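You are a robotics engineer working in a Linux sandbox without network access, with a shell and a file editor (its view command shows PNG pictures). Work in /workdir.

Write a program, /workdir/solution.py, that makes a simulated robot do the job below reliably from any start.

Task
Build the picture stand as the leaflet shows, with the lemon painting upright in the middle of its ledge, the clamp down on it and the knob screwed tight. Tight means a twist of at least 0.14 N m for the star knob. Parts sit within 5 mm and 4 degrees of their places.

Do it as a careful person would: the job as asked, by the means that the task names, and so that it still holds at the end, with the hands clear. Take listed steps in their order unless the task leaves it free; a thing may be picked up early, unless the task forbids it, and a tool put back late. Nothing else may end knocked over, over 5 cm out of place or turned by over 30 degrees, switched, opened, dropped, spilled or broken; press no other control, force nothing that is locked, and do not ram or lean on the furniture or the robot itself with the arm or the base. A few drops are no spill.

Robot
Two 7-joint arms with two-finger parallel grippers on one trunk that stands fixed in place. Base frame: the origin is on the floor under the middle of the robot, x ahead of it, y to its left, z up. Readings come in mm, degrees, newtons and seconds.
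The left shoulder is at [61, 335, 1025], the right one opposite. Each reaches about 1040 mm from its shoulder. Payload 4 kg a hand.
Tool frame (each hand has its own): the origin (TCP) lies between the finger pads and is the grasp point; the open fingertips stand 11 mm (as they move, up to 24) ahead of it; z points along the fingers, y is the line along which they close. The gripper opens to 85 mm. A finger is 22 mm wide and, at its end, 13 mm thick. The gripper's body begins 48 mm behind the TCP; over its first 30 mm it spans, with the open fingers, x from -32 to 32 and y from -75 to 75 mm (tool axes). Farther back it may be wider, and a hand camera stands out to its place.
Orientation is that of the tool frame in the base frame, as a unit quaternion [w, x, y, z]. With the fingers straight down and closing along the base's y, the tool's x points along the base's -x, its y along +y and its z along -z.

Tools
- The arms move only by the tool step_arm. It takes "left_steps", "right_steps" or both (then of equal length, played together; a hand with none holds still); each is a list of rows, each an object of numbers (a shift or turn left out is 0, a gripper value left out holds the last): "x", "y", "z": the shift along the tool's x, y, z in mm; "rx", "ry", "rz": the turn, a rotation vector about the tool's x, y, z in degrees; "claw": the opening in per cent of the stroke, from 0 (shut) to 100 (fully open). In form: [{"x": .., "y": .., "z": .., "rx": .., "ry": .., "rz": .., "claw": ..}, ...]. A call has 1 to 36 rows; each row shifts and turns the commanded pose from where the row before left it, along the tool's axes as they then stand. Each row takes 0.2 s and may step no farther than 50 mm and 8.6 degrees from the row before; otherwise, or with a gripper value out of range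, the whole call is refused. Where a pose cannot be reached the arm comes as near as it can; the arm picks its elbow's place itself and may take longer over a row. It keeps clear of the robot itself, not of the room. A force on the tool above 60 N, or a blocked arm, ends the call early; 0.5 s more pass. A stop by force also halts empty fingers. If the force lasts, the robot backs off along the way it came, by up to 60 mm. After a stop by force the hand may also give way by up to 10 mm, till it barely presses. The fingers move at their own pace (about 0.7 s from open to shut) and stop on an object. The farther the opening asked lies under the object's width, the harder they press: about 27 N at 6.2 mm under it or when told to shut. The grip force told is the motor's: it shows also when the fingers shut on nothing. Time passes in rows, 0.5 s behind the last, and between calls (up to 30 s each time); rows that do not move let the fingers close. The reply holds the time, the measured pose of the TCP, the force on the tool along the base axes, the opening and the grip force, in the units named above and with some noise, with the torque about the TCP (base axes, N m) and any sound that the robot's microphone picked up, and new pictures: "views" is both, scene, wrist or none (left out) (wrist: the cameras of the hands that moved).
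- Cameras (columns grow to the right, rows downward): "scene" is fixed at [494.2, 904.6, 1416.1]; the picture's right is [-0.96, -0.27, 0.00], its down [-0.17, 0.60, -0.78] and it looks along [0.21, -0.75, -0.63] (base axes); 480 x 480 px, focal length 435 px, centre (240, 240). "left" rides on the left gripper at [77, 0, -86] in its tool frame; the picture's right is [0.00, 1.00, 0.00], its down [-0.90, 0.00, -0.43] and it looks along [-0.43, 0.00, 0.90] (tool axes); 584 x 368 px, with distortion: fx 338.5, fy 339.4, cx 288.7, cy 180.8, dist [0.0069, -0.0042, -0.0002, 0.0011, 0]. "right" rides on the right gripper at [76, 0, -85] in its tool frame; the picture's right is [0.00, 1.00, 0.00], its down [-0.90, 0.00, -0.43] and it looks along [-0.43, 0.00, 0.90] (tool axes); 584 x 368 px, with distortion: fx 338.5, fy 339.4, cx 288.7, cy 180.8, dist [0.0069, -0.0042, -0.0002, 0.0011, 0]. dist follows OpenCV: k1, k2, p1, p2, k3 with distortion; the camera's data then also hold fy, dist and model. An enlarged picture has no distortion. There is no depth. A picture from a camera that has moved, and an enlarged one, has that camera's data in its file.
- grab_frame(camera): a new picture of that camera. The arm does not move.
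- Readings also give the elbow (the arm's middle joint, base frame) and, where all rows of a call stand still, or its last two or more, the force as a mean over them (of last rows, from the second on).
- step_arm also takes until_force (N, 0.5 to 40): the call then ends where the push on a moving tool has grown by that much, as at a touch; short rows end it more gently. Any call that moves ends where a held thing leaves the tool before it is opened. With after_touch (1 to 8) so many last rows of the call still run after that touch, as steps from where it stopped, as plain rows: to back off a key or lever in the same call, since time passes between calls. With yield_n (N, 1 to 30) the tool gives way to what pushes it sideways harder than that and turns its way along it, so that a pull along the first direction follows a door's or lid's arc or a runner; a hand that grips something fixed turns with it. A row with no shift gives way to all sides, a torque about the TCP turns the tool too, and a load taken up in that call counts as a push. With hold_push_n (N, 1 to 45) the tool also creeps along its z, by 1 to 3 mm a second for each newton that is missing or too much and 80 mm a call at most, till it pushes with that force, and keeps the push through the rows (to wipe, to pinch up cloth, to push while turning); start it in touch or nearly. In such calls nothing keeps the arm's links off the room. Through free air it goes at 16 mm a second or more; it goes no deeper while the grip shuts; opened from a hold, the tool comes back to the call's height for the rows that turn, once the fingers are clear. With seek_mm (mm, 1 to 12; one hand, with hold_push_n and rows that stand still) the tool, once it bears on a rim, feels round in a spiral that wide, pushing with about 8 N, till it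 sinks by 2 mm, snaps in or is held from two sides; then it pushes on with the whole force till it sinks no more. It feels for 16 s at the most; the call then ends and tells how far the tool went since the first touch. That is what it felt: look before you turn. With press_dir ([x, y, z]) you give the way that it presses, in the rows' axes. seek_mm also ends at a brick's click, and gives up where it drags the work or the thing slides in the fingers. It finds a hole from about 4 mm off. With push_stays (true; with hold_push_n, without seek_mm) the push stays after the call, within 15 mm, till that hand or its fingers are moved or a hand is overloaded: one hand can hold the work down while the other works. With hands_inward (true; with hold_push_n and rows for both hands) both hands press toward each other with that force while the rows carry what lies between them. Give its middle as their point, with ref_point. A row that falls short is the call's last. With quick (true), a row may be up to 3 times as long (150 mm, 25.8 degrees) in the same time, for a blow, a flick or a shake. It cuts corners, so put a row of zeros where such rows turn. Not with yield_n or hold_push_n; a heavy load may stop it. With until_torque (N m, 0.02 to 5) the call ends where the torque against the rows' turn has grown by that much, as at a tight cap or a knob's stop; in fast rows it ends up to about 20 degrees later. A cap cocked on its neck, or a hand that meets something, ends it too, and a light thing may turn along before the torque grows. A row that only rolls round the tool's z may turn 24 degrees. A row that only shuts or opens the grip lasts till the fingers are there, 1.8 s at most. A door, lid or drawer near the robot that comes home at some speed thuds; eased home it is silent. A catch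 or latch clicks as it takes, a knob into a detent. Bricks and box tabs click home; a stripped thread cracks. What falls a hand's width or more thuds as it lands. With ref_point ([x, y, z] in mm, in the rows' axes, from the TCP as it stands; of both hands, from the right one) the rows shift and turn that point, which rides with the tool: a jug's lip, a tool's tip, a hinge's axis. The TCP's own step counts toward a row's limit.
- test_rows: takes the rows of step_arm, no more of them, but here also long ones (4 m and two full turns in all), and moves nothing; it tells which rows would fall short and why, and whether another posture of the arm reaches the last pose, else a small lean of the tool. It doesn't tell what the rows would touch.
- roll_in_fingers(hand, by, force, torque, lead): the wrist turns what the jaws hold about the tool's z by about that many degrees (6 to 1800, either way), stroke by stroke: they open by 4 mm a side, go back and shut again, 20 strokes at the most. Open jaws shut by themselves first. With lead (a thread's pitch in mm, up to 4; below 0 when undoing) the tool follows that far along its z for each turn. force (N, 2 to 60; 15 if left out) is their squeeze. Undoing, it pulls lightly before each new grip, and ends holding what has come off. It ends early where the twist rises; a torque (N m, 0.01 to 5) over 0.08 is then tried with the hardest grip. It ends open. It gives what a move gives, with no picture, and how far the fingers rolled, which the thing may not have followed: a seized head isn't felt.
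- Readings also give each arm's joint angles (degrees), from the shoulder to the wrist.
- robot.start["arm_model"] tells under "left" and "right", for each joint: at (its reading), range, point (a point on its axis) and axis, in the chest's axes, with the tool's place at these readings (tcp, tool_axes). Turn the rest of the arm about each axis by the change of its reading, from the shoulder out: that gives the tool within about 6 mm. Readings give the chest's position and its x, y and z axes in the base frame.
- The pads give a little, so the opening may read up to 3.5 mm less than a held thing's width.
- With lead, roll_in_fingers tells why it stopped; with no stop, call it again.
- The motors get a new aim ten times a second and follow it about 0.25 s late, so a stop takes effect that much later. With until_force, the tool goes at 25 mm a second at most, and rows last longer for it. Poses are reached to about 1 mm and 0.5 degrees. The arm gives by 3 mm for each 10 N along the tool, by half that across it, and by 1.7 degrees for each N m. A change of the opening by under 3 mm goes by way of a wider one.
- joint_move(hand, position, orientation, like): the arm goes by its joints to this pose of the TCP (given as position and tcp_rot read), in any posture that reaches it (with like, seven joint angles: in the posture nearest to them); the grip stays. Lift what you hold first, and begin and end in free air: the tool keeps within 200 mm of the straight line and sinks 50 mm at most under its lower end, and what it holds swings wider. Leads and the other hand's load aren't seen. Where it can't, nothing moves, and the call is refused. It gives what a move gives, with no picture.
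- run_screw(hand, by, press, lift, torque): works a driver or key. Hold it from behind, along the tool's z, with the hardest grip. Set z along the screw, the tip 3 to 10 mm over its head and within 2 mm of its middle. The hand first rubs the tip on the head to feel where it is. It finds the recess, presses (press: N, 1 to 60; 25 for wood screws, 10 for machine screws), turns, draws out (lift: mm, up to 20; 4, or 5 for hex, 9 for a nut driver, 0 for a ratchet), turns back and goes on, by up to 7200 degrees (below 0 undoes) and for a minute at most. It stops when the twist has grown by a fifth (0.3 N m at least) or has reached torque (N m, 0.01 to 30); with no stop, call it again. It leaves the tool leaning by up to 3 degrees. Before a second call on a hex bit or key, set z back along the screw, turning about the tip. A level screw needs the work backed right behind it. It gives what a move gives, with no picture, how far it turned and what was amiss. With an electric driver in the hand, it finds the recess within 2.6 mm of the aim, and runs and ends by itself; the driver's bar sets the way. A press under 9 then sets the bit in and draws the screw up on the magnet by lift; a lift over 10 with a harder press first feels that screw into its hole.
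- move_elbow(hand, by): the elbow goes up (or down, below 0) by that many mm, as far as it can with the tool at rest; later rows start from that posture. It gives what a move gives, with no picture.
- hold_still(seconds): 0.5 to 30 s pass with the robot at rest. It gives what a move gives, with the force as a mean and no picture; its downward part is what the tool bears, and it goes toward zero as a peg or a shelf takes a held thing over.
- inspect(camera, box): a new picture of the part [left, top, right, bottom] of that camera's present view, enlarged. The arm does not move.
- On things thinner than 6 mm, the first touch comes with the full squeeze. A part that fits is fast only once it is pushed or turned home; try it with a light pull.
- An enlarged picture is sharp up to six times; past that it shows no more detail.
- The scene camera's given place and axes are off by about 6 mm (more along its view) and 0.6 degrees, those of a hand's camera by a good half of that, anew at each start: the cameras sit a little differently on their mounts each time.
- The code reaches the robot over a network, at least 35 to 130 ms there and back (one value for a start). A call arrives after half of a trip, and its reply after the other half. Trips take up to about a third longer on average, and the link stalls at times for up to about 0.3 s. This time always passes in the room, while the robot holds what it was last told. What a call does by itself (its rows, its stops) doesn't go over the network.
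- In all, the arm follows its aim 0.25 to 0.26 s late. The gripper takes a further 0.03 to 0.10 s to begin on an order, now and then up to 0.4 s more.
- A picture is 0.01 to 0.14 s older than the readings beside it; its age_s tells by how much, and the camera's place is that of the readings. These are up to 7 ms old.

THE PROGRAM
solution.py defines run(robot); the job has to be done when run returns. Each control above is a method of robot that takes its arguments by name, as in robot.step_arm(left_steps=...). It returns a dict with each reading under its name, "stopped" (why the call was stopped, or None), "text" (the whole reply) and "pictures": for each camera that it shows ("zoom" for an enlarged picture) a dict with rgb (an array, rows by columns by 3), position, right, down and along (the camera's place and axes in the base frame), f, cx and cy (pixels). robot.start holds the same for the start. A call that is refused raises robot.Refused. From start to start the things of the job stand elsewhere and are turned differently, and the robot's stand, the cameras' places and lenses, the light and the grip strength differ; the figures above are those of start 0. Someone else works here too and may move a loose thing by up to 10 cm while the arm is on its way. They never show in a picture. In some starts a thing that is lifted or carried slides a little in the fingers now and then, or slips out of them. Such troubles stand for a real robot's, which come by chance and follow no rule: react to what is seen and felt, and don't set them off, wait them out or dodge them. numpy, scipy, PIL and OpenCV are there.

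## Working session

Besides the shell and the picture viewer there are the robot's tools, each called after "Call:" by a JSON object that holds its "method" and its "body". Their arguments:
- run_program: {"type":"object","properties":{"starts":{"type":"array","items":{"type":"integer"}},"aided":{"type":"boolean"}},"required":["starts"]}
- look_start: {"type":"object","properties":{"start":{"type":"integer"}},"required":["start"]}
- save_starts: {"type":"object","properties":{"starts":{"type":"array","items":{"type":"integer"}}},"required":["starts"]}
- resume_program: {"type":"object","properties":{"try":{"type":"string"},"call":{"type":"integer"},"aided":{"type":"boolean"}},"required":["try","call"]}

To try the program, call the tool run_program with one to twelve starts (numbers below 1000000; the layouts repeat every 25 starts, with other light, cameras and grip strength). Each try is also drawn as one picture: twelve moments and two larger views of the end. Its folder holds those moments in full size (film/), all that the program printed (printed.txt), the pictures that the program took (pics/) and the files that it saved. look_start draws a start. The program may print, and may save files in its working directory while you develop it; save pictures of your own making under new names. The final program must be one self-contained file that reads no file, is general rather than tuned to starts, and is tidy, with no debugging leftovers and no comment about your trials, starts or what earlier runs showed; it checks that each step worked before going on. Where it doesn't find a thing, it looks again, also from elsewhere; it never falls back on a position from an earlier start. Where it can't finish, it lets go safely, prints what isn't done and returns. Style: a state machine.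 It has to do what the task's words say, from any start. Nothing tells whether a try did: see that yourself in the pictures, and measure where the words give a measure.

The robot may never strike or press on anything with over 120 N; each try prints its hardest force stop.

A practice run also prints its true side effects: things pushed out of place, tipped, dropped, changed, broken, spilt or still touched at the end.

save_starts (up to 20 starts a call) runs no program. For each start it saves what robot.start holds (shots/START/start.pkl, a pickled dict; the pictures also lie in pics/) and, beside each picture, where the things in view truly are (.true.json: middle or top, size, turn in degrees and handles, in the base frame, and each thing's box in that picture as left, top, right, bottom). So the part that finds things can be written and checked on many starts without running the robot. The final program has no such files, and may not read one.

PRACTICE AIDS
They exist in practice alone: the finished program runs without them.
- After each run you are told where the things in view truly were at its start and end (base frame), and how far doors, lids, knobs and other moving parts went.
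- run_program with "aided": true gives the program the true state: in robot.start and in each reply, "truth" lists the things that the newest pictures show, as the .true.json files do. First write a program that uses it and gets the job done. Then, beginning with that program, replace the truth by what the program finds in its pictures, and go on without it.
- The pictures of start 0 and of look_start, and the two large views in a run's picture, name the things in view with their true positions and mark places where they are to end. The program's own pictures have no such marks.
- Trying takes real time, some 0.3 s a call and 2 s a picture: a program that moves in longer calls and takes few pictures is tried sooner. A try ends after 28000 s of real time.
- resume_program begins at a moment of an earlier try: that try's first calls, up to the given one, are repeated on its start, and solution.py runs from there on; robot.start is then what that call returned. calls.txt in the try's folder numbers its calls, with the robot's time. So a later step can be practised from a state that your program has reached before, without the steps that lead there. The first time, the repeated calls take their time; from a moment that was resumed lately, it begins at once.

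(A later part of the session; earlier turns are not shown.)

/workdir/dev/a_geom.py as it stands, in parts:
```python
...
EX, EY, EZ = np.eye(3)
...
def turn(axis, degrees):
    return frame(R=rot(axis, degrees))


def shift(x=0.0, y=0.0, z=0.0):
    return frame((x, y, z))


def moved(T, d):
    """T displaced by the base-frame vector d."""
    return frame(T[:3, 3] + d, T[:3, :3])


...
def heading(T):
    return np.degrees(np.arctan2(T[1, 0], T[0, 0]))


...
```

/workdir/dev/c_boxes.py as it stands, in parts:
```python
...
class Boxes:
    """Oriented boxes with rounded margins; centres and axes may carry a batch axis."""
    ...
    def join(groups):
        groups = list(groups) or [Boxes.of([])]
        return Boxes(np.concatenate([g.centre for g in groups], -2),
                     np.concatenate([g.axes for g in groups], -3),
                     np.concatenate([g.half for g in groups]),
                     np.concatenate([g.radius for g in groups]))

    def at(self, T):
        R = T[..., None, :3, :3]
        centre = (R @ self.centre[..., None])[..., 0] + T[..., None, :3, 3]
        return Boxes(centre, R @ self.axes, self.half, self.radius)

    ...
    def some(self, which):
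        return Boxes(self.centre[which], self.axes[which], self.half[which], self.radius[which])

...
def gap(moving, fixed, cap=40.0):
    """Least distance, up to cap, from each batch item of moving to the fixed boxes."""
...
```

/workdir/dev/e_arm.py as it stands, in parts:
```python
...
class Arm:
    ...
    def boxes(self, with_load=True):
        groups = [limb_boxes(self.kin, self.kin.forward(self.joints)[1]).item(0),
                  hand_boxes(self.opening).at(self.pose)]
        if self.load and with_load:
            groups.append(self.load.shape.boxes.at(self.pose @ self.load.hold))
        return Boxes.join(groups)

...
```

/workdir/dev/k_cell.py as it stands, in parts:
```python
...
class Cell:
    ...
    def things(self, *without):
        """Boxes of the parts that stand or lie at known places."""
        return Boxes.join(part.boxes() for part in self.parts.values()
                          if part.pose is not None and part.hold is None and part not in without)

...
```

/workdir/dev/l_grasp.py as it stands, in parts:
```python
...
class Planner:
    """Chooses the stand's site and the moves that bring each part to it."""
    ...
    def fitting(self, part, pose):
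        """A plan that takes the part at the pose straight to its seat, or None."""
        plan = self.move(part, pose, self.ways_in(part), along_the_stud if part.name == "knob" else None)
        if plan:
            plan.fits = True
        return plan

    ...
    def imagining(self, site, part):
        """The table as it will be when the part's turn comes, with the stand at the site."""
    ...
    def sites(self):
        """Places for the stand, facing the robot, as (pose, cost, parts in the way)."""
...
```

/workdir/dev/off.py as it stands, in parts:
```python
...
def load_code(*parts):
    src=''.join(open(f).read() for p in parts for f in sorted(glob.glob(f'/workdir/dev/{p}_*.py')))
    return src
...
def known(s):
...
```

```bash
cd /workdir; cat > /tmp/t12.py <<'E'
exec(open('/workdir/dev/off.py').read()); exec(load_code(*'abcdefghijkl'))
np.set_printoptions(precision=0,suppress=True,linewidth=190)
def takings(part,pose): return [(partial(taking,pose),0.0)]
for s in map(int,sys.argv[1:]):
    c=known(s); P=c.parts; pl=Planner(c); t=time.time()
    S=[x for x in pl.sites()]; site=S[-5][0]
    p=P['painting']; p0=p.pose; out=[]
    print('==',s,'painting',p0[:2,3],round(heading(p0)),'site',site[:2,3],'wall',round(c.room.wall),'front',c.room.front,'leaflet',c.room.leaflet[:2,3],round(c.room.leaflet_half),flush=True)
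    P['rest'].pose=None
    with pl.imagining(site,p):
        for dx in (0,-40,-80,-120):
            row=[]
            for dpsi in (-60,-40,-26,-13,0,13,26,40,60):
                T=moved(p0@turn(EZ,dpsi),(dx,0,0))
                room=gap(Boxes.join([P['rest'].shape.boxes.at(T@shift(z=-6)),p.shape.boxes.at(T)]).at(np.eye(4)[None]),Boxes.join([c.things(p),c.room.boxes().some([0,1,2,4])]))[0]
                q=pl.fitting(p,T)
                row.append((f'{q.arm.name[0]}{q.cost:3.0f}' if q else '  - ')+('x' if room<5 else ' '))
            print(f'{dx:5d}',*row,flush=True)
E
export OPENBLAS_NUM_THREADS=1; (python3 /tmp/t12.py 0 1 2 3 4 5 > /tmp/o1 2>&1 &) ; time python3 /tmp/t12.py 6 7 8 9 10 11 > /tmp/o2 2>&1; sleep 5; cat /tmp/o1 /tmp/o2
```

```text
== 0 painting [ 870. -208.] -115 site [630.  63.] wall -573 front 486.0 leaflet [950. 286.] 244
    0 r 44  r 39  r 38  r 38    -     -     -     -   l 79 
  -40 r 44  r 40  r 38  r 38  r 50    -     -     -   l 56 
  -80 r 45  r 42x r 39x r 38x r 45  r121    -   l 82x l 42x
 -120 r 46  r 43x r 40x r 38x r 45x r 56x   - x l 58x l 39x
== 1 painting [ 828. -186.] -87 site [630.  75.] wall -525 front 486.0 leaflet [924. 259.] 245
    0 r 39  r 41  r 86    -     -     -   l 64  l 45  l 45 
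  -40 r 40x r 41x r 57    -     -   l 73  l 45  l 40x l 42x
  -80 r 41x r 42x r 53x r 59x l 95x l 51x l 41x l 40x l 42x
 -120 r 42x r 42x r 53x r 53x l 62x l 48x l 39x l 42x l 43x
== 2 painting [ 795. -235.] -88 site [630.  51.] wall -525 front 486.0 leaflet [864. 223.] 245
    0 r 39x r 48  r 67    -     -   l106  l 56  l 46x l 47x
  -40 r 40x r 48x r 56x   - x   - x l 68x l 42x l 42x l 42x
  -80 r 41x r 49x r 56x   - x l 85x l 43x l 39x l 42x l 42x
 -120 r 42x r 49x r 57x   - x l 52x l 38x l 39x l 42x l 42x
== 3 painting [ 952. -272.] -85 site [630. -73.] wall -673 front 534.0 leaflet [976. 129.] 243
    0 r 48    -     -     -     -     -     -     -     -  
  -40 r 38  r 88    -     -     -     -     -     -     -  
  -80 r 38  r 50    -     -     -     -     -     -   l102 
 -120 r 39  r 37  r 78    -     -     -     -     -   l 78x
== 4 painting [ 880. -168.] -92 site [630.  83.] wall -525 front 486.0 leaflet [928. 261.] 244
    0 r 39  r 38  r 78    -     -     -     -   l 68  l 54 
  -40 r 39  r 38  r 48    -     -     -   l 74  l 51  l 45x
  -80 r 41x r 38x r 45  r 88    -   l104  l 57x l 39  l 42x
 -120 r 42x r 39x r 46x r 58x   - x l 66x l 48x l 39x l 43x
== 5 painting [ 907. -229.] -57 site [630.   3.] wall -625 front 486.0 leaflet [888. 199.] 244
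    0   -     -     -     -     -   l108  l 97    -     -  
  -40 r 70    -     -     -   l102  l 75  l 63  l 81    -  
  -80 r 40    -     -   l117  l 81  l 57  l 52  l 58    -  
 -120 r 37    -     -     -   l 58  l 43  l 44  l 50  l114 
== 6 painting [ 897. -216.] -78 site [630.  71.] wall -525 front 534.0 leaflet [943. 223.] 244
    0 r 38    -     -     -     -     -   l105  l 79  l 98 
  -40 r 38x   -     -     -     -     -   l 65  l 56x l 65 
  -80 r 38x r 66x   - x   -     -   l 71x l 49x l 45x l 53x
 -120 r 39x r 52x r 80x   - x l 85x l 49x l 40x l 42x l 44x
== 7 painting [ 840. -158.] -123 site [630. 151.] wall -477 front 486.0 leaflet [927. 306.] 244
    0 r 42  r 42  r 39  r 38  r 81    -     -     -   l 65 
  -40 r 43x r 44x r 40x r 39x r 74  r 96    -     -   l 47 
  -80 r 44x r 45x r 42x r 40x r 74x r 79x r109x l 75x l 41x
 -120 r 44x r 46x r 43x r 40x r 75x r 80x r 86x l 45x l 42x
== 8 painting [ 894. -154.] -103 site [630.  47.] wall -577 front 486.0 leaflet [915. 258.] 244
    0 r 41  r 38  r 43  r106    -     -     -     -   l 68 
  -40 r 42  r 38  r 37  r 51    -     -     -   l 69  l 55 
  -80 r 43  r 39  r 38  r 37  r 70    -   l104  l 62  l 52x
 -120 r 45  r 40  r 38  r 37  r 40    -   l 67  l 74x l 54x
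== 9 painting [ 883. -190.] -59 site [630.  99.] wall -525 front 534.0 leaflet [970. 369.] 242
    0   -     -     -     -   l104  l 64  l 58  l 66    -  
  -40 r 79    -     -     -   l 62  l 51  l 49  l 54  l105 
  -80 r 59x   - x   - x l 72x l 48x l 41x l 42x l 44x l 70x
 -120 r 59x r 82x l111x l 50x l 40x l 41x l 43x l 43x l 56x
== 10 painting [ 811. -231.] -85 site [630.  55.] wall -573 front 486.0 leaflet [925. 271.] 244
    0 r 39x r 43  r 81    -     -   l104  l 57  l 49  l 50 
  -40 r 40x r 43x r 52x   - x   -   l 67  l 43  l 42  l 42 
  -80 r 40x r 44x r 49x r 54x l 84x l 44x l 39x l 42x l 42x
 -120 r 41x r 44x r 49x r 49x l 52x l 38x l 39x l 42x l 42x
== 11 painting [ 841. -236.] -82 site [630. -85.] wall -673 front 486.0 leaflet [863. 279.] 243
    0 r 38  r 38    -     -     -     -   l 85    -   l 73 
  -40 r 39  r 37  r 50    -     -     -     -     - x   - x
  -80 r 39x r 38x r 37x   - x   - x   - x   - x   - x l 91x
 -120 r 40x r 38x r 37x r 42x   - x   - x   - x   - x l 99x
real	1m7.241s
user	1m3.535s
sys	0m2.728s
```

```bash
cd /workdir; ls; ls dev; wc -l dev/*.py; cat build.sh; cat dev/PATIENCE; ls runs
```

```text
build.sh
dev
mont.py
pics
runs
shots
solution.py
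start0
tab.py
PATIENCE
RESUME
a_geom.py
b_kin.py
c_boxes.py
cal7.pkl
d_plan.py
e_arm.py
f_pic.py
g_shape.py
h_parts.py
i_fit.py
j_find.py
k_cell.py
l_grasp.py
lib0.py
m_eyes.py
n_hands.py
o_main.py
off.py
t_collect.py
t_exp1.py
t_exp2.py
t_exp3.py
t_survey.py
y_dev.py
    90 dev/a_geom.py
    97 dev/b_kin.py
   126 dev/c_boxes.py
   170 dev/d_plan.py
   162 dev/e_arm.py
   150 dev/f_pic.py
    91 dev/g_shape.py
   223 dev/h_parts.py
   146 dev/i_fit.py
   208 dev/j_find.py
   168 dev/k_cell.py
   324 dev/l_grasp.py
    41 dev/lib0.py
   160 dev/m_eyes.py
   267 dev/n_hands.py
   136 dev/o_main.py
    57 dev/off.py
    69 dev/t_collect.py
    51 dev/t_exp1.py
    17 dev/t_exp2.py
    16 dev/t_exp3.py
    15 dev/t_survey.py
    71 dev/y_dev.py
  2855 total
#!/bin/bash
# usage: build.sh letters [extra files]
cd /workdir/dev; L=$1; shift
cat $(for ((i=0;i<${#L};i++)); do ls ${L:$i:1}_*.py; done) "$@" > ../solution.py
python3 -c "import ast;ast.parse(open('/workdir/solution.py').read())"; wc -l ../solution.py
1
002_start0
003_start0
004_start0
005_start0
006_start0
007_start0
008_start3
008_start7
009_start0
009_start1
009_start10
009_start11
009_start2
009_start3
009_start4
009_start5
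009_start6
009_start7
009_start8
009_start9
010_start4
011_start4
012_start4
013_start1
013_start10
014_start1
014_start10
015_start1
016_start10
017_start10
```

```bash
cd /workdir/dev; cat a_geom.py b_kin.py c_boxes.py d_plan.py
```

```text
import itertools
from contextlib import contextmanager
from dataclasses import dataclass
from functools import partial

import cv2
import numpy as np
from scipy import ndimage
from scipy.spatial import ConvexHull
from scipy.spatial.transform import Rotation

HANDS = ("left", "right")
EX, EY, EZ = np.eye(3)
TABLE_HEIGHT = 740.0


# ---------------------------------------------------------------- geometry

def unit(v):
    v = np.asarray(v, float)
    return v / (np.linalg.norm(v, axis=-1, keepdims=True) + 1e-12)


def rot(axis, degrees=1.0):
    """Rotation by the vector axis * degrees."""
    return Rotation.from_rotvec(np.radians(np.asarray(axis, float) * degrees)).as_matrix()


def rotvec(R):
    return np.degrees(Rotation.from_matrix(R).as_rotvec())


def frame(p=(0, 0, 0), R=None):
    T = np.eye(4)
    T[:3, 3] = p
    if R is not None:
        T[:3, :3] = R
    return T


def turn(axis, degrees):
    return frame(R=rot(axis, degrees))


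def shift(x=0.0, y=0.0, z=0.0):
    return frame((x, y, z))


def moved(T, d):
    """T displaced by the base-frame vector d."""
    return frame(T[:3, 3] + d, T[:3, :3])


def inv(T):
    return frame(-T[:3, :3].T @ T[:3, 3], T[:3, :3].T)


def apply(T, points):
    return np.asarray(points, float) @ T[:3, :3].T + T[:3, 3]


def tool_frame(p, along, closing):
    z = unit(along)
    y = unit(closing - z * (z @ closing))
    return frame(p, np.stack([np.cross(y, z), y, z], 1))


def difference(A, B):
    """Distance in mm and angle in degrees between two poses."""
    return (np.linalg.norm(A[:3, 3] - B[:3, 3]),
            np.linalg.norm(rotvec(A[:3, :3].T @ B[:3, :3])))


def close_to(A, B, distance, angle):
    return bool(np.all(np.array(difference(A, B)) < (distance, angle)))


def between(A, B, t):
    w = rotvec(A[:3, :3].T @ B[:3, :3])
    return frame(A[:3, 3] + t * (B[:3, 3] - A[:3, 3]), A[:3, :3] @ rot(w, t))


def heading(T):
    return np.degrees(np.arctan2(T[1, 0], T[0, 0]))


def wrap(degrees):
    return (degrees + 180.0) % 360.0 - 180.0


# -------------------------------------------------------------- kinematics

def spin(angle, about_z):
    c, s = np.cos(angle), np.sin(angle)
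    R = np.zeros(angle.shape + (3, 3))
    i, j, k = (0, 1, 2) if about_z else (2, 0, 1)
    R[..., i, i] = R[..., j, j] = c
    R[..., j, i], R[..., i, j], R[..., k, k] = s, -s, 1.0
    return R


def euler_zyz(R, sign):
    b = sign * np.arccos(np.clip(R[:, 2, 2], -1, 1))
    a = np.arctan2(sign * R[:, 1, 2], sign * R[:, 0, 2])
    c = np.arctan2(sign * R[:, 2, 1], -sign * R[:, 2, 0])
    return a, b, c


class Kinematics:
    """A z-y-z-y-z-y-z arm; its spare freedom is the elbow's swivel angle."""

    def __init__(self, model, chest):
        T, points, axes = np.eye(4), [], []
        for p, a, at in zip(model["point"], model["axis"], model["at"]):
            points.append(apply(T, p))
            axes.append(T[:3, :3] @ unit(a))
            R = rot(unit(a), -at)
            T = T @ frame(np.array(p) - R @ p, R)
        points = np.array(points + [apply(T, model["tcp"])]) + chest
        self.root, self.links = points[0], np.diff(points, axis=0)
        self.sign = np.array([np.sign(a[1] + a[2]) for a in axes])
        self.tool = np.round(T[:3, :3] @ np.array(model["tool_axes"]).T)
        self.low, self.high = np.array(model["range"], float).T
        self.shoulder = np.array([*points[0, :2], points[1, 2]])
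        self.upper, self.fore, self.hand = np.diff(points[[1, 3, 5, 7], 2])

    def forward(self, q, with_axes=False):
        """Tool poses (n, 4, 4) and joint points (n, 8, 3) for joint angles (n, 7)."""
        th = np.radians(np.atleast_2d(q)) * self.sign
        R = np.eye(3)
        points, axes = [np.tile(self.root, (len(th), 1))], []
        for i in range(7):
            R = R @ spin(th[:, i], i % 2 == 0)
            axes.append(R[:, :, 2 - i % 2] * self.sign[i])
            points.append(points[-1] + R @ self.links[i])
        T = np.tile(np.eye(4), (len(th), 1, 1))
        T[:, :3, :3], T[:, :3, 3] = R @ self.tool, points[-1]
        points = np.stack(points, 1)
        return (T, points, np.stack(axes, 1)) if with_axes else (T, points)

    def swivel_axes(self, wrist):
        u = unit(wrist - self.shoulder)
        up = unit(EZ - u * u[:, 2:])
        return u, up, np.cross(u, up)

    def swivel(self, q):
        points = self.forward(q)[1]
        _, up, side = self.swivel_axes(points[:, 5])
        e = points[:, 3] - self.shoulder
        return np.degrees(np.arctan2((e * side).sum(1), (e * up).sum(1)))

    def inverse(self, T, swivel, flip):
        """Joint angles for poses (n, 4, 4), swivels and wrist flips; nan where out of reach."""
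        psi = np.radians(swivel)[:, None]
        R = T[:, :3, :3] @ self.tool.T
        aim = T[:, :3, 3].copy()
        for _ in range(3):
            wrist = aim - self.hand * R[:, :, 2]
            d = np.linalg.norm(wrist - self.shoulder, axis=1, keepdims=True)
            d = np.clip(d, 150.0, self.upper + self.fore - 0.5)
            u, up, side = self.swivel_axes(wrist)
            a = (d * d + self.upper ** 2 - self.fore ** 2) / (2 * d)
            elbow = a * u + np.sqrt(self.upper ** 2 - a * a) * (np.cos(psi) * up + np.sin(psi) * side)
            z3, z5 = unit(elbow), unit(d * u - elbow)
            y = unit(np.cross(z3, z5))
            R3 = np.stack([np.cross(y, z3), y, z3], 2)
            bend = np.arccos(np.clip((z3 * z5).sum(1), -1, 1))
            R4 = R3 @ spin(bend, False)
            th = np.stack([*euler_zyz(R3, 1.0), bend,
                           *euler_zyz(R4.transpose(0, 2, 1) @ R, flip)], 1)
            q = np.degrees(th) * self.sign
            miss = T[:, :3, 3] - self.forward(q)[0][:, :3, 3]
            aim += miss
        q[np.linalg.norm(miss, axis=1) > 3.0] = np.nan
        return q

    def margin(self, q):
        """Degrees to the nearest joint limit; a nearly straight elbow counts as one."""
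        low = self.low + np.array([0, 0, 0, 12, 0, 0, 0])
        return np.nan_to_num(np.minimum(q - low, self.high - q).min(-1), nan=-99.0)

    def jacobian(self, q):
        T, points, axes = self.forward(q, True)
        lever = np.cross(axes, T[:, None, :3, 3] - points[:, :7])
        return np.concatenate([lever, axes * 300.0], 2).transpose(0, 2, 1)


# ------------------------------------------------------------------ solids

class Boxes:
    """Oriented boxes with rounded margins; centres and axes may carry a batch axis."""

    def __init__(self, centre, axes, half, radius):
        self.centre, self.axes, self.half, self.radius = centre, axes, half, radius

    @staticmethod
    def of(spans, radius=0.0):
        """From rows (x0, x1, y0, y1, z0, z1)."""
        s = np.array(spans, float).reshape(-1, 3, 2)
        return Boxes(s.mean(2), np.tile(np.eye(3), (len(s), 1, 1)),
                     np.abs(s[..., 1] - s[..., 0]) / 2, np.zeros(len(s)) + radius)

    @staticmethod
    def join(groups):
        groups = list(groups) or [Boxes.of([])]
        return Boxes(np.concatenate([g.centre for g in groups], -2),
                     np.concatenate([g.axes for g in groups], -3),
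                     np.concatenate([g.half for g in groups]),
                     np.concatenate([g.radius for g in groups]))

    def at(self, T):
        R = T[..., None, :3, :3]
        centre = (R @ self.centre[..., None])[..., 0] + T[..., None, :3, 3]
        return Boxes(centre, R @ self.axes, self.half, self.radius)

    def grown(self, by):
        return Boxes(self.centre, self.axes, self.half, self.radius + by)

    def some(self, which):
        return Boxes(self.centre[which], self.axes[which], self.half[which], self.radius[which])

    def item(self, i):
        return Boxes(self.centre[i], self.axes[i], self.half, self.radius)

    def corners(self):
        signs = np.array(list(itertools.product((-1, 1), repeat=3)))
        local = signs * self.half[:, None]
        return (self.centre[:, None] + local @ self.axes.transpose(0, 2, 1)).reshape(-1, 3)


def gap(moving, fixed, cap=40.0):
    """Least distance, up to cap, from each batch item of moving to the fixed boxes."""
    n = len(moving.centre)
    out = np.full(n, cap)
    if not len(fixed.half) or not n:
        return out
    if n > 600:
        return np.concatenate([gap(moving.item(slice(i, i + 600)), fixed, cap) for i in range(0, n, 600)])
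    to_local = fixed.axes.transpose(1, 0, 2).reshape(3, -1)
    local = (moving.centre @ to_local).reshape(n, -1, len(fixed.half), 3)
    local -= np.einsum("bi,bij->bj", fixed.centre, fixed.axes)
    outside = np.maximum(np.abs(local) - fixed.half, 0.0)
    reach = np.linalg.norm(moving.half, axis=1) + moving.radius + cap
    i, a, b = np.nonzero((outside ** 2).sum(-1) < (reach[:, None] + fixed.radius) ** 2)
    if not len(i):
        return out
    t, ha, hb = local[i, a, b], moving.half[a], fixed.half[b]
    A = moving.axes[i, a].transpose(0, 2, 1) @ fixed.axes[b]
    near = np.clip(t, -hb, hb)
    for _ in range(3):
        own = t + np.einsum("ki,kij->kj", np.clip(np.einsum("kij,kj->ki", A, near - t), -ha, ha), A)
        near = np.clip(own, -hb, hb)
    eye = np.broadcast_to(np.eye(3), A.shape)
    crossed = np.cross(A[:, :, None], eye[:, None]).reshape(-1, 9, 3)
    axes = np.concatenate([A, eye, crossed, (own - near)[:, None]], 1)
    size = np.linalg.norm(axes, axis=2)
    apart = (np.abs(axes @ t[..., None]) - np.abs(axes) @ hb[..., None]
             - np.abs(axes @ A.transpose(0, 2, 1)) @ ha[..., None])[..., 0]
    apart = np.where(size > 1e-3, apart / np.maximum(size, 1e-3), -1e3).max(1)
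    np.minimum.at(out, i, apart - moving.radius[a] - fixed.radius[b])
    return out


def hidden(eye, points, boxes, shrink=0.0):
    """Which points the boxes hide from the eye."""
    if not len(boxes.half) or not len(points):
        return np.zeros(len(points), bool)
    half = boxes.half + boxes.radius[:, None] * 0.9 - shrink
    o = np.einsum("bi,bij->bj", eye - boxes.centre, boxes.axes)
    d = ((points - eye) @ boxes.axes.transpose(1, 0, 2).reshape(3, -1)).reshape(len(points), -1, 3)
    d = 1.0 / np.where(np.abs(d) < 1e-9, 1e-9, d)
    t0, t1 = (-half - o) * d, (half - o) * d
    enter, leave = np.minimum(t0, t1).max(2), np.maximum(t0, t1).min(2)
    return ((enter < leave) & (enter > 0) & (enter < 1)).any(1)


def fingertip(opening):
    """How far the fingertips stand ahead of the TCP."""
    return 24.0 - 57.0 * (1.0 - np.sqrt(1.0 - ((opening / 2.0 - 6.0) / 57.0) ** 2))


def finger_boxes(opening):
    h, t = opening / 2.0, fingertip(opening)
    return Boxes.of([(x0, x1, s * y0, s * y1, z0, z1) for s in (1, -1)
                     for x0, x1, y0, y1, z0, z1 in ((-11, 11, h, h + 13, t - 38, t),
                                                    (-15, 15, h, h + 31, t - 58, t - 37),
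                                                    (-20, 20, 58, 76, -60, -32))])


PALM = Boxes.of([(-20, 20, -76, 76, -92, -56), (-20, 20, -40, 40, -60, -46),
                 (-56, -30, -18, 18, -120, -80), (58, 100, -17, 17, -122, -80),
                 (30, 82, -50, 50, -167, -140)])
WRIST = Boxes.of([(-12, 12, -12, 12, -240, -122)], 25.0)
TRUNK = Boxes.of([(-170, 170, -430, 430, 600, 760), (-130, -20, -45, 45, 700, 1900)])


def hand_boxes(opening):
    return Boxes.join([finger_boxes(opening), PALM, WRIST])


def limb_boxes(kin, points):
    """Capsules for forearm, elbow, wrist, wrist link, upper arm and base column."""
    ends = ((3, 5), (3, 3), (5, 5), (5, 6), (1, 3), (0, 1))
    a, b = (points[:, [e[k] for e in ends]] for k in (0, 1))
    b[:, 3] = (a[:, 3] + b[:, 3]) / 2
    axes = np.zeros(a.shape + (3,))
    axes[..., 2] = z = unit(b - a + 1e-6 * EZ)
    axes[..., 0] = x = unit(np.cross(z, (0.36, 0.48, 0.8)))
    axes[..., 1] = np.cross(z, x)
    half = np.array([kin.fore, 0, 0, 84.0, kin.upper, 130.0])[:, None] * EZ / 2
    return Boxes((a + b) / 2, axes, half, np.array([48.0, 66.0, 58.0, 44.0, 54.0, 54.0]))


# ---------------------------------------------------------- motion planning

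SWIVELS = np.arange(-90.0, 91.0, 15.0)
JOINT_COST = np.array([1.0, 1.0, 0.7, 0.8, 0.6, 0.7, 0.45])


class Space:
    """Where one arm may go among fixed obstacles, with a given opening and load.

    The brink is the least x that the tool should keep to.
    """

    def __init__(self, kin, obstacles, robot, opening=85.0, load=None):
        self.kin, self.obstacles, self.robot = kin, obstacles, robot
        self.hand = hand_boxes(opening)
        self.tool = self.hand if load is None else Boxes.join([self.hand, load])
        self.above_table = obstacles.some(obstacles.centre[:, 2] > TABLE_HEIGHT)
        self.brink = -np.inf

    def clearance(self, q, cap=40.0, with_tool=True):
        """Room in mm; the links and the rest of the robot get an extra margin."""
        q = np.atleast_2d(q)
        if len(q) > 300:
            return np.concatenate([self.clearance(q[i:i + 300], cap, with_tool) for i in range(0, len(q), 300)])
        T, points = self.kin.forward(q)
        limbs, tool = limb_boxes(self.kin, points), self.tool.at(T)
        outer = Boxes(limbs.centre[:, :4], limbs.axes[:, :4], limbs.half[:4], limbs.radius[:4])
        room = gap(Boxes.join([tool] * with_tool + [limbs.grown(8.0)]), self.obstacles, cap)
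        room = np.minimum(room, gap(Boxes.join([tool, outer]), self.robot, cap + 15.0) - 15.0)
        room = np.minimum(room, 0.4 * (T[:, 0, 3] - self.brink))
        shoulder, upper = points[:, 1:2], points[:, 3:4] - points[:, 1:2]
        along = np.clip(((tool.centre - shoulder) * upper).sum(2, keepdims=True) / self.kin.upper ** 2, -0.7, 1)
        own = np.linalg.norm(tool.centre - shoulder - along * upper, axis=2)
        return np.minimum(room, (own - np.linalg.norm(self.tool.half, axis=1) - 70.0).min(1))

    def within_reach(self, poses):
        wrist = poses[:, :3, 3] - self.kin.hand * poses[:, :3, 2]
        return np.linalg.norm(wrist - self.kin.shoulder, axis=1) < self.kin.upper + self.kin.fore - 5.0

    def postures(self, poses, margin=6.0):
        """All postures for poses (n, 4, 4) as (index of the pose, joints, swivel, flip)."""
        index, swivel, flip = (g.ravel() for g in np.meshgrid(np.arange(len(poses)), SWIVELS, (1.0, -1.0)))
        ok = self.within_reach(poses)[index]
        index, swivel, flip = index[ok], swivel[ok], flip[ok]
        q = self.kin.inverse(poses[index], swivel, flip) if len(index) else np.zeros((0, 7))
        ok = self.kin.margin(q) > margin
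        return index[ok], q[ok], swivel[ok], flip[ok]

    def follow(self, q, poses):
        """Joint tracks (n, m, 7) along poses (n, m, 4, 4) with least joint motion; nan if lost."""
        q, track = q.copy(), []
        for k in range(poses.shape[1]):
            for _ in range(3):
                T = self.kin.forward(q)[0]
                w = Rotation.from_matrix(poses[:, k, :3, :3] @ T[:, :3, :3].transpose(0, 2, 1)).as_rotvec()
                e = np.concatenate([poses[:, k, :3, 3] - T[:, :3, 3], 300.0 * w], 1)
                J = self.kin.jacobian(q)
                Jt = J.transpose(0, 2, 1)
                q = q + np.degrees(Jt @ np.linalg.solve(J @ Jt + 25.0 * np.eye(6), e[..., None]))[..., 0]
            track.append(np.where(np.linalg.norm(e, axis=1, keepdims=True) < 2.0, q, np.nan))
        return np.stack(track, 1)

    def tracks(self, paths, near=None):
        """For each tool path (n, m, 4, 4) that the arm can follow: (its index, a cost, the joint track).

        Near holds a posture for each path that its track should stay close to.
        """
        if not len(paths):
            return []
        index, q, swivel, _ = self.postures(paths[:, 0], 8.0)
        if not len(q):
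            return []
        track = np.concatenate([q[:, None], self.follow(q, paths[index, 1:])], 1)
        margin = self.kin.margin(track).min(1)
        cost = np.maximum(25.0 - margin, 0.0) + 0.12 * np.abs(swivel)
        cost += 0.3 * np.maximum(20.0 - np.abs(track[..., 5]).min(1), 0.0)
        cost += 0.1 * np.abs(np.diff(track, axis=1)).max(2).sum(1)
        if near is not None:
            cost += 0.05 * np.linalg.norm((q - near[index]) * JOINT_COST, axis=1)
        found = []
        for i in np.unique(index[margin > 6.0]):
            rows = np.flatnonzero((index == i) & (margin > 6.0))
            for row in rows[np.argsort(cost[rows])][:8]:
                room = self.clearance(track[row, ::2], 30.0, False).min()
                if room > 8.0 and self.clearance(q[row], 10.0)[0] > 6.0:
                    found.append((i, cost[row] + 0.5 * (30.0 - room), track[row]))
                    if room > 25.0:
                        break
        return found

    def segment_free(self, a, b, need):
        """The room asked for grows from what the ends have to the full need."""
        steps = max(2, int(np.abs(b - a) @ (0.5, 0.5, 0.4, 0.4, 0.25, 0.25, 0.15)) + 2)
        q = np.linspace(a, b, steps)
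        return all((self.clearance(part, 30.0) >= need(part)).all()
                   for part in (q[::4], q[2::4], q[1::2]) if len(part))

    def route(self, start, goal, rng, straight=True, room=22.0):
        """A list of joint waypoints from start to goal, or None."""
        ends = np.array([start, goal])
        have = np.minimum(self.clearance(ends) - 1.5, room)

        def need(q):
            away = np.abs(q[:, None] - ends).max(2)
            return np.minimum((have + 0.6 * away).min(1), room)

        if straight and self.segment_free(start, goal, need):
            return [goal]
        path = self.detour(start, goal, rng, need) or self.grow_trees(start, goal, rng, need)
        if path is None or len(path) == 3:
            return path and path[1:]
        i, short = 0, []
        while i < len(path) - 1:
            i = next(j for j in range(len(path) - 1, i, -1)
                     if j == i + 1 or self.segment_free(path[i], path[j], need))
            short.append(path[i])
        return short

    def detour(self, start, goal, rng, need):
        spread = np.array([25.0, 25.0, 25.0, 25.0, 25.0, 25.0, 20.0]) * rng.uniform(0.3, 1.5, (400, 1))
        via = start + rng.uniform(0.0, 1.0, (400, 1)) * (goal - start) + spread * rng.normal(size=(400, 7))
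        via = via[self.kin.margin(via) > 5.0]
        via = via[self.clearance(via) >= 35.0]
        cost = sum(np.linalg.norm((via - q) * JOINT_COST, axis=1) for q in (start, goal))
        for q in via[np.argsort(cost)[:40]]:
            if self.segment_free(start, q, need) and self.segment_free(q, goal, need):
                return [start, q, goal]
        return None

    def grow_trees(self, start, goal, rng, need):
        trees = [([start], [-1]), ([goal], [-1])]
        low = np.maximum(np.minimum(start, goal) - 70.0, self.kin.low + 5.0)
        high = np.minimum(np.maximum(start, goal) + 70.0, self.kin.high - 5.0)

        def extend(tree, target):
            i = int(np.argmin(np.linalg.norm((np.array(tree[0]) - target) * JOINT_COST, axis=1)))
            d = target - tree[0][i]
            q = tree[0][i] + d * min(1.0, 25.0 / (np.linalg.norm(d * JOINT_COST) + 1e-9))
            if not self.segment_free(tree[0][i], q, need):
                return None
            tree[0].append(q)
            tree[1].append(i)
            return q

        def branch(tree):
            i = len(tree[0]) - 1
            while i >= 0:
                yield tree[0][i]
                i = tree[1][i]

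        for k in range(1200):
            q = extend(trees[k % 2], rng.uniform(low, high))
            while q is not None:
                reached = extend(trees[1 - k % 2], q)
                if reached is None:
                    break
                if np.allclose(reached, q):
                    return list(branch(trees[0]))[::-1] + list(branch(trees[1]))[1:]
        return None

    def legs(self, a, b):
        """Cuts a joint segment till the tool stays near the straight line on each leg."""
        p = self.kin.forward(np.linspace(a, b, 13))[0][:, :3, 3]
        astray = np.linalg.norm(p - np.linspace(p[0], p[-1], 13), axis=1).max()
        if astray < 110.0 and p[:, 2].min() > min(p[0, 2], p[-1, 2]) - 25.0:
            return [b]
        middle = (a + b) / 2
        return self.legs(a, middle) + self.legs(middle, b)
```

```bash
cd /workdir/dev; cat e_arm.py h_parts.py
```

```text
# --------------------------------------------------------------- the robot

CAMERA_MOUNT = frame((76.8, 0.0, -85.3), np.array([[0.0, -0.9026, -0.4305],
                                                   [1.0, 0.0, 0.0],
                                                   [0.0, -0.4305, 0.9026]]) / (1.0, 1.0000086, 1.0000086))
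LENS = np.array([338.5, 289.0, 181.0])
PICTURE_SIZE = np.array([584.0, 368.0])


class Trouble(Exception):
    """A step did not go as planned."""


class Refusal(Trouble):
    """The robot refused a call."""


class StandMoved(Trouble):
    """The stand has to be found anew."""


class BadHold(Trouble):
    """The part has to be taken anew."""


class Arm:
    """One arm: its readings, its commanded pose and its camera."""

    def __init__(self, rig, name):
        self.rig, self.name = rig, name
        start = rig.robot.start
        self.kin = Kinematics(start["arm_model"][name], np.array(start["chest position"]))
        self.mount = CAMERA_MOUNT.copy()
        self.table_colour = None
        self.aim = self.pose
        self.load = None
        self.way_out = []
        self.moving = False

    def reading(self, key):
        return self.rig.readings[f"{self.name}_{key}"]

    @property
    def pose(self):
        w, x, y, z = self.reading("tcp_rot")
        return frame(self.reading("position"), Rotation.from_quat([x, y, z, w]).as_matrix())

    @property
    def joints(self):
        return np.array(self.reading("joint angles"), float)

    @property
    def roll(self):
        """The last joint's angle, counted the way that drives a screw in."""
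        return self.joints[6] * self.kin.sign[6] * self.kin.tool[2, 2]

    @property
    def opening(self):
        return float(self.reading("finger_gap"))

    @property
    def force(self):
        return np.array(self.reading("ft_force"), float)

    def boxes(self, with_load=True):
        groups = [limb_boxes(self.kin, self.kin.forward(self.joints)[1]).item(0),
                  hand_boxes(self.opening).at(self.pose)]
        if self.load and with_load:
            groups.append(self.load.shape.boxes.at(self.pose @ self.load.hold))
        return Boxes.join(groups)

    def step(self, rows, **options):
        """Plays rows; returns why they were cut short, or None."""
        stopped = self.rig.call("step_arm", **{f"{self.name}_steps": rows}, **options)
        self.moving = bool(stopped) or any(set(row) - {"claw"} for row in rows[-2:])
        if stopped or "hold_push_n" in options or "yield_n" in options:
            self.aim = self.pose
        else:
            for row in rows:
                v = [row.get(k, 0.0) for k in ("x", "y", "z", "rx", "ry", "rz")]
                self.aim = self.aim @ frame(v[:3], rot(v[3:]))
        return stopped

    def rows_to(self, goals, pace):
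        rows, last = [], self.aim
        for goal in goals:
            distance, angle = difference(last, goal)
            n = int(max(1, np.ceil(distance / pace), np.ceil(angle / min(6.0, 1.0 + pace / 3.0))))
            poses = [between(last, goal, k / n) for k in range(n + 1)]
            for a, b in zip(poses, poses[1:]):
                d = inv(a) @ b
                values = np.r_[d[:3, 3], rotvec(d[:3, :3])]
                rows.append(dict(zip(("x", "y", "z", "rx", "ry", "rz"), map(float, values))))
            last = goal
        return rows

    def line(self, *goals, pace=20.0, rest=0, **options):
        """Straight moves through the goals at pace mm a row, then rest rows at a standstill."""
        rows = self.rows_to(goals, pace) + [{}] * rest
        for i in range(0, len(rows), 36):
            stopped = self.step(rows[i:i + 36], **options)
            if stopped:
                return stopped
        return None

    def settle(self, goal, tolerance=0.8):
        """Moves to the goal in free air, and corrects the commanded pose by the measured one."""
        for _ in range(4):
            stopped = self.line(goal, rest=2)
            distance, angle = difference(self.pose, goal)
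            if stopped or (distance < tolerance and angle < 0.5 * tolerance):
                return stopped
            self.aim = between(self.aim, self.pose, 0.7)
        return None

    def wait(self, seconds=0.5):
        self.rig.call("hold_still", seconds=seconds)

    def steady(self):
        if self.moving:
            self.wait(0.8)
            self.moving = False

    def grip(self, opening):
        self.step([{"claw": float(np.clip(opening / 0.85, 0.0, 100.0))}])

    def swing(self, q, halvings=3):
        """Goes by the joints to the posture q, in shorter legs if refused; tells whether it got there."""
        T = self.kin.forward(q)[0][0]
        x, y, z, w = Rotation.from_matrix(T[:3, :3]).as_quat()
        try:
            stopped = self.rig.call("joint_move", hand=self.name, position=T[:3, 3].tolist(),
                                    orientation=[w, x, y, z], like=q.tolist())
        except Refusal:
            return halvings > 0 and all(self.swing(leg, halvings - 1) for leg in ((self.joints + q) / 2, q))
        self.aim, self.moving = self.pose if stopped else T, True
        if stopped:
            raise Trouble(f"the {self.name} arm was stopped on its way: {stopped}")
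        points = self.kin.forward(np.array([self.joints, q]))[1]
        return np.linalg.norm(points[0] - points[1], axis=1).max() < 90.0 and np.abs(self.joints - q).max() < 90.0


class Rig:
    """The robot and its latest readings."""

    def __init__(self, robot):
        self.robot = robot
        self.readings = dict(robot.start)
        self.arms = {name: Arm(self, name) for name in HANDS}

    def call(self, method, **arguments):
        try:
            reply = getattr(self.robot, method)(**arguments)
        except self.robot.Refused as refusal:
            raise Refusal(f"{method} was refused: {refusal}") from None
        self.readings.update(reply)
        return reply["stopped"]

    def other(self, arm):
        return self.arms["left" if arm.name == "right" else "right"]


ORDER = ("mast", "right post", "left post", "ledge", "rail", "painting", "clamp", "knob")
BEAM = shift(0.0, -22.5, 46.0) @ turn(EX, -12.0)
MORTISE = 28.0
MAST_TOP = 290.0 - MORTISE
POST_SPACING = 90.0
INSERT = shift(0.0, -17.0, 36.0) @ turn(EX, 90.0)
STAR = (29.0, 42.7)


def base_shape():
    s = Shape()
    for k in (1, -1):
        s.block((k * 114.2, k * 135.8, -102.3, 102.3, 0, 38), 3.0)
    s.block((-117, 117, 62.3, 87.5, 9.5, 29), 3.0)
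    s.block((-114, 114, -30, 22, -33.8, 0), T=BEAM)
    s.hole(0, 0, 14.0, 7.0, 1, BEAM)
    for k in (1, -1):
        s.hole(k * POST_SPACING, 0, 10.0, 8.0, 1, BEAM)
    return s.finish()


def mast_shape():
    s = Shape()
    s.block((-14, 14, -7, 7, 0, 273.5))
    s.taper([(273.5, 14, 7), (283.3, 12.3, 5.4), (290, 7.5, 3.5)])
    s.rows = s.rows[np.abs(s.rows[:, 2] - 272.5) > 0.01]
    return s.finish()


def post_shape():
    s = Shape()
    s.block((-10, 10, -8, 8, 0, 163))
    s.block((-6, 6, -5, 5, 163, 181))
    return s.finish()


def ledge_shape():
    s = Shape()
    s.block((-110, 110, -44, -9.2, 0, 13))
    s.block((-110, 110, -44, -35, 12.99, 21))
    s.block((-26, 26, -13.9, 16.7, 0, 36))
    s.hole(0, 36, 14.45, 7.4, 1)
    s.hole(0, 0, 14.45, 7.4, -1)
    return s.finish()


def rail_shape():
    s = Shape()
    s.block((-110, 110, -14, 14, 0, 18))
    for z, up in ((18, 1), (0, -1)):
        s.hole(0, z, 14.45, 7.45, up)
        for k in (1, -1):
            s.hole(k * POST_SPACING, z, 6.45, 5.4, up)
    return s.finish()


def painting_shape():
    s = Shape()
    s.block((-100, 100, -8.6, 8.6, 0, 160), 0.6)
    return s.finish()


def clamp_shape():
    s = Shape()
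    s.block((-25, 25, -16.5, 16.4, 0, 54))
    s.block((-25, 25, -42.4, -16.5, 0, 9))
    s.block((-25, 25, -42.4, -33.3, -8, 0))
    s.hole(0, 54, 14.5, 7.35, 1)
    s.hole(0, 0, 14.5, 7.35, -1)
    s.ring(INSERT, 5.4)
    s.ring(INSERT, 3.2, True)
    return s.finish()


def knob_shape():
    s = Shape()
    s.rod(3.0, 0, 12.5)
    s.rod(7.0, 12.5, STAR[0])
    s.ring(shift(z=12.5) @ turn(EX, 180), 7.0, rounding=0.45)
    a = np.radians(np.arange(12) * 30.0)
    star = np.tile([15.6, 12.1], 6)[:, None] * np.c_[np.cos(a), np.sin(a), 0 * a]
    s.outline(star + STAR[1] * EZ, EZ, 1.0)
    s.outline(star[::-1] + STAR[0] * EZ, -EZ, 1.0)
    for k in range(0, 12, 2):
        s.edge(star[k] + STAR[0] * EZ, star[k] + STAR[1] * EZ, unit(np.cross(star[k] - star[k - 1], EZ)),
               unit(np.cross(star[k + 1] - star[k], EZ)), 2.0)
    for k in range(3):
        s.block((-7, 7, -12, 12, *STAR), T=turn(EZ, 60 * k), edges=False)
    return s.finish()


def rest_shape():
    s = Shape()
    for k in (1, -1):
        s.block((-60, 60, k * 9.2, k * 35, 0, 22))
    s.block((-60, 60, -9.2, 9.2, 0, 5.7), edges=False)
    return s.finish()


def block_shape():
    s = Shape()
    s.block((-30, 30, -30, 30, 0, 19))
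    s.ring(shift(z=19), 3.6, True)
    return s.finish()


class Grip:
    """Tool poses, in a part's frame, that close on two opposite faces of a box of it."""

    def __init__(self, shape, span, axis, anchors, cost, T=np.eye(4),
                 depths=(1.0, 3.0, 5.0, 9.0, 14.0), angles=np.arange(0.0, 360.0, 15.0)):
        low, high = np.array(span, float).reshape(3, 2).T
        self.width = high[axis] - low[axis]
        closing, tip = np.eye(3)[axis], fingertip(self.width)
        turns = np.array([tool_frame((0, 0, 0), rot(closing, a) @ np.roll(closing, 1), side * closing)
                          for a in angles for side in (1, -1)])
        t, a, d = (g.ravel() for g in np.meshgrid(range(len(turns)), range(len(anchors)), depths))
        poses = turns[t]
        poses[:, :3, 3] = np.array(anchors, float)[a] + poses[:, :3, 2] * (d - tip)[:, None]
        pad = np.array([(x, 0, tip - z, 1) for x in np.linspace(-9, 9, 5) for z in np.linspace(1.5, 34.5, 12)])
        spots = (poses @ pad.T)[:, :3].transpose(0, 2, 1)
        area = 13.2 * ((spots > low) & (spots < high)).all(2).sum(1)
        poses = T @ poses
        room = np.minimum(*(gap(hand_boxes(self.width + 12.0).at(poses @ shift(z=-back)), shape.boxes, 10.0)
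                            for back in (0.0, 20.0)))
        keep = (area > 110.0) & (room > 2.5)
        self.poses = poses[keep]
        self.cost = (50.0 * np.maximum(0.0, 1.0 - area / 330.0) + np.broadcast_to(cost, len(anchors))[a])[keep]


def stick_grips(shape, half_x, half_y, length, best):
    heights = np.arange(55.0, length - 20.0, 15.0)
    span, anchors = (-half_x, half_x, -half_y, half_y, 0, length), heights[:, None] * EZ
    return [Grip(shape, span, axis, anchors, 0.15 * np.abs(heights - best) + 10.0 * axis) for axis in (0, 1)]


def base_grips(shape):
    places = np.arange(-80.0, 81.0, 20.0)
    return [Grip(shape, (-114, 114, -30, 22, -34, 0), 1, [(x, -4, -17) for x in places],
                 0.4 * np.abs(places), BEAM, depths=(3.0, 7.0, 11.0))]


def ledge_grips(shape):
    places = np.array([-95.0, -75.0, -55.0, 55.0, 75.0, 95.0])
    sleeve = [(0, y, z) for y in (-6, 0, 6) for z in (18, 24, 29)]
    return [Grip(shape, (-26, 26, -13.9, 16.7, 0, 36), 0, sleeve, 0.0, depths=(3.0, 8.0, 13.0)),
            Grip(shape, (-110, 110, -44, -9.2, 0, 13), 1, [(x, -26.6, 6.5) for x in places], 0.3 * np.abs(places)),
            Grip(shape, (-110, 110, -44, -35, 0, 21), 2, [(x, -30, 10.5) for x in places], 0.4 * np.abs(places))]


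def rail_grips(shape):
    places = np.arange(-90.0, 91.0, 15.0)
    return [Grip(shape, (-110, 110, -14, 14, 0, 18), axis, [(x, 0, 9) for x in places],
                 0.15 * np.abs(places), depths=(-6.0, -2.0, 1.0, 3.5, 6.0, 11.0)) for axis in (1, 2)]


def painting_grips(shape):
    rim = [(x, 0, z) for x in np.arange(-90.0, 91.0, 15.0) for z in (8, 152)]
    rim += [(x, 0, z) for x in (-92, 92) for z in np.arange(20.0, 141.0, 20.0)]
    return [Grip(shape, (-100, 100, -8.6, 8.6, 0, 160), 1, rim, [0.25 * abs(x) for x, _, _ in rim],
                 depths=(3.0, 7.0, 12.0))]


def clamp_grips(shape):
    span, depths = (-25, 25, -16.5, 16.4, 0, 54), (3.0, 8.0, 13.0)
    return [Grip(shape, span, 0, [(0, 0, z) for z in (18, 27, 36)], (2.0, 0.0, 2.0), depths=depths),
            Grip(shape, span, 1, [(x, 0, 34) for x in (-10, 0, 10)], 15.0, depths=depths),
            Grip(shape, span, 2, [(x, 0, 27) for x in (-10, 0, 10)], 15.0, depths=depths)]


def knob_grips(shape):
    span = (-9, 9, -13.5, 13.5, *STAR)
    return [Grip(shape, span, 1, [(0, 0, 36)], 0.0, turn(EZ, a), depths=(2.0, 6.0)) for a in (0, 60, 120)]


class Part:
    """A thing on the table: its model, its place in the stand and what is known of it.

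    The seat is given in the beam's frame, and the entry is the lift above the seat at which the
    part first meets the stand. Twins are the turns that leave it the same.
    """

    def __init__(self, name, shape, material, usual, grips=None, seat=None, entry=0.0, twins=()):
        self.name, self.shape, self.material, self.seat, self.entry = name, shape, material, seat, entry
        self.grips = grips(shape) if grips else []
        self.twins = self.lookalikes = [np.eye(4), *twins]
        self.rests = [moved(usual, -apply(usual, shape.middle) * (1, 1, 0))]
        self.rests += [T for T in shape.resting_poses(self.twins)
                       if all(T[2, :3] @ (usual @ twin)[2, :3] < 0.97 for twin in self.twins)]
        self.layings = self.rests
        self.pose = self.hold = self.last_seen = None
        self.fitted = self.upset = False

    def boxes(self):
        return self.shape.boxes.at(self.pose)


def half_turns(height):
    return [turn(EZ, 180)] + [shift(z=height) @ turn(axis, 180) for axis in (EX, EY)]


def make_parts():
    upright, lying, clamp_seat = np.eye(4), turn(EX, -90), shift(z=173.0)
    parts = [Part("base", base_shape(), "beech", upright, base_grips),
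             Part("mast", mast_shape(), "beech", shift(z=7) @ lying, lambda s: stick_grips(s, 14, 7, 273, 100),
                  shift(z=-MORTISE), MORTISE, [turn(EZ, 180)])]
    parts += [Part(f"{side} post", post_shape(), "beech", shift(z=8) @ lying,
                   lambda s: stick_grips(s, 10, 8, 163, 85), shift(x, 0, -MORTISE), MORTISE, [turn(EZ, 180)])
              for side, x in (("right", POST_SPACING), ("left", -POST_SPACING))]
    parts += [Part("ledge", ledge_shape(), "beech", upright, ledge_grips, shift(), MAST_TOP),
              Part("rail", rail_shape(), "beech", upright, rail_grips, shift(z=163.0 - MORTISE), 127.0,
                   half_turns(18.0)),
              Part("painting", painting_shape(), "canvas", shift(z=6), painting_grips, shift(0, -24.0, 13.0), 23.0),
              Part("clamp", clamp_shape(), "beech", shift(z=16.4) @ lying, clamp_grips, clamp_seat, MAST_TOP - 173.0),
              Part("knob", knob_shape(), "plastic", upright, knob_grips, clamp_seat @ INSERT, 0.0,
                   [turn(EZ, a) for a in range(60, 360, 60)]),
              Part("rest", rest_shape(), "walnut", upright, twins=[turn(EZ, 180)]),
              Part("block", block_shape(), "walnut", upright, twins=[turn(EZ, a) for a in (90, 180, 270)])]
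    parts = {part.name: part for part in parts}
    parts["painting"].lookalikes = [np.eye(4)] + half_turns(160.0)
    return parts
```

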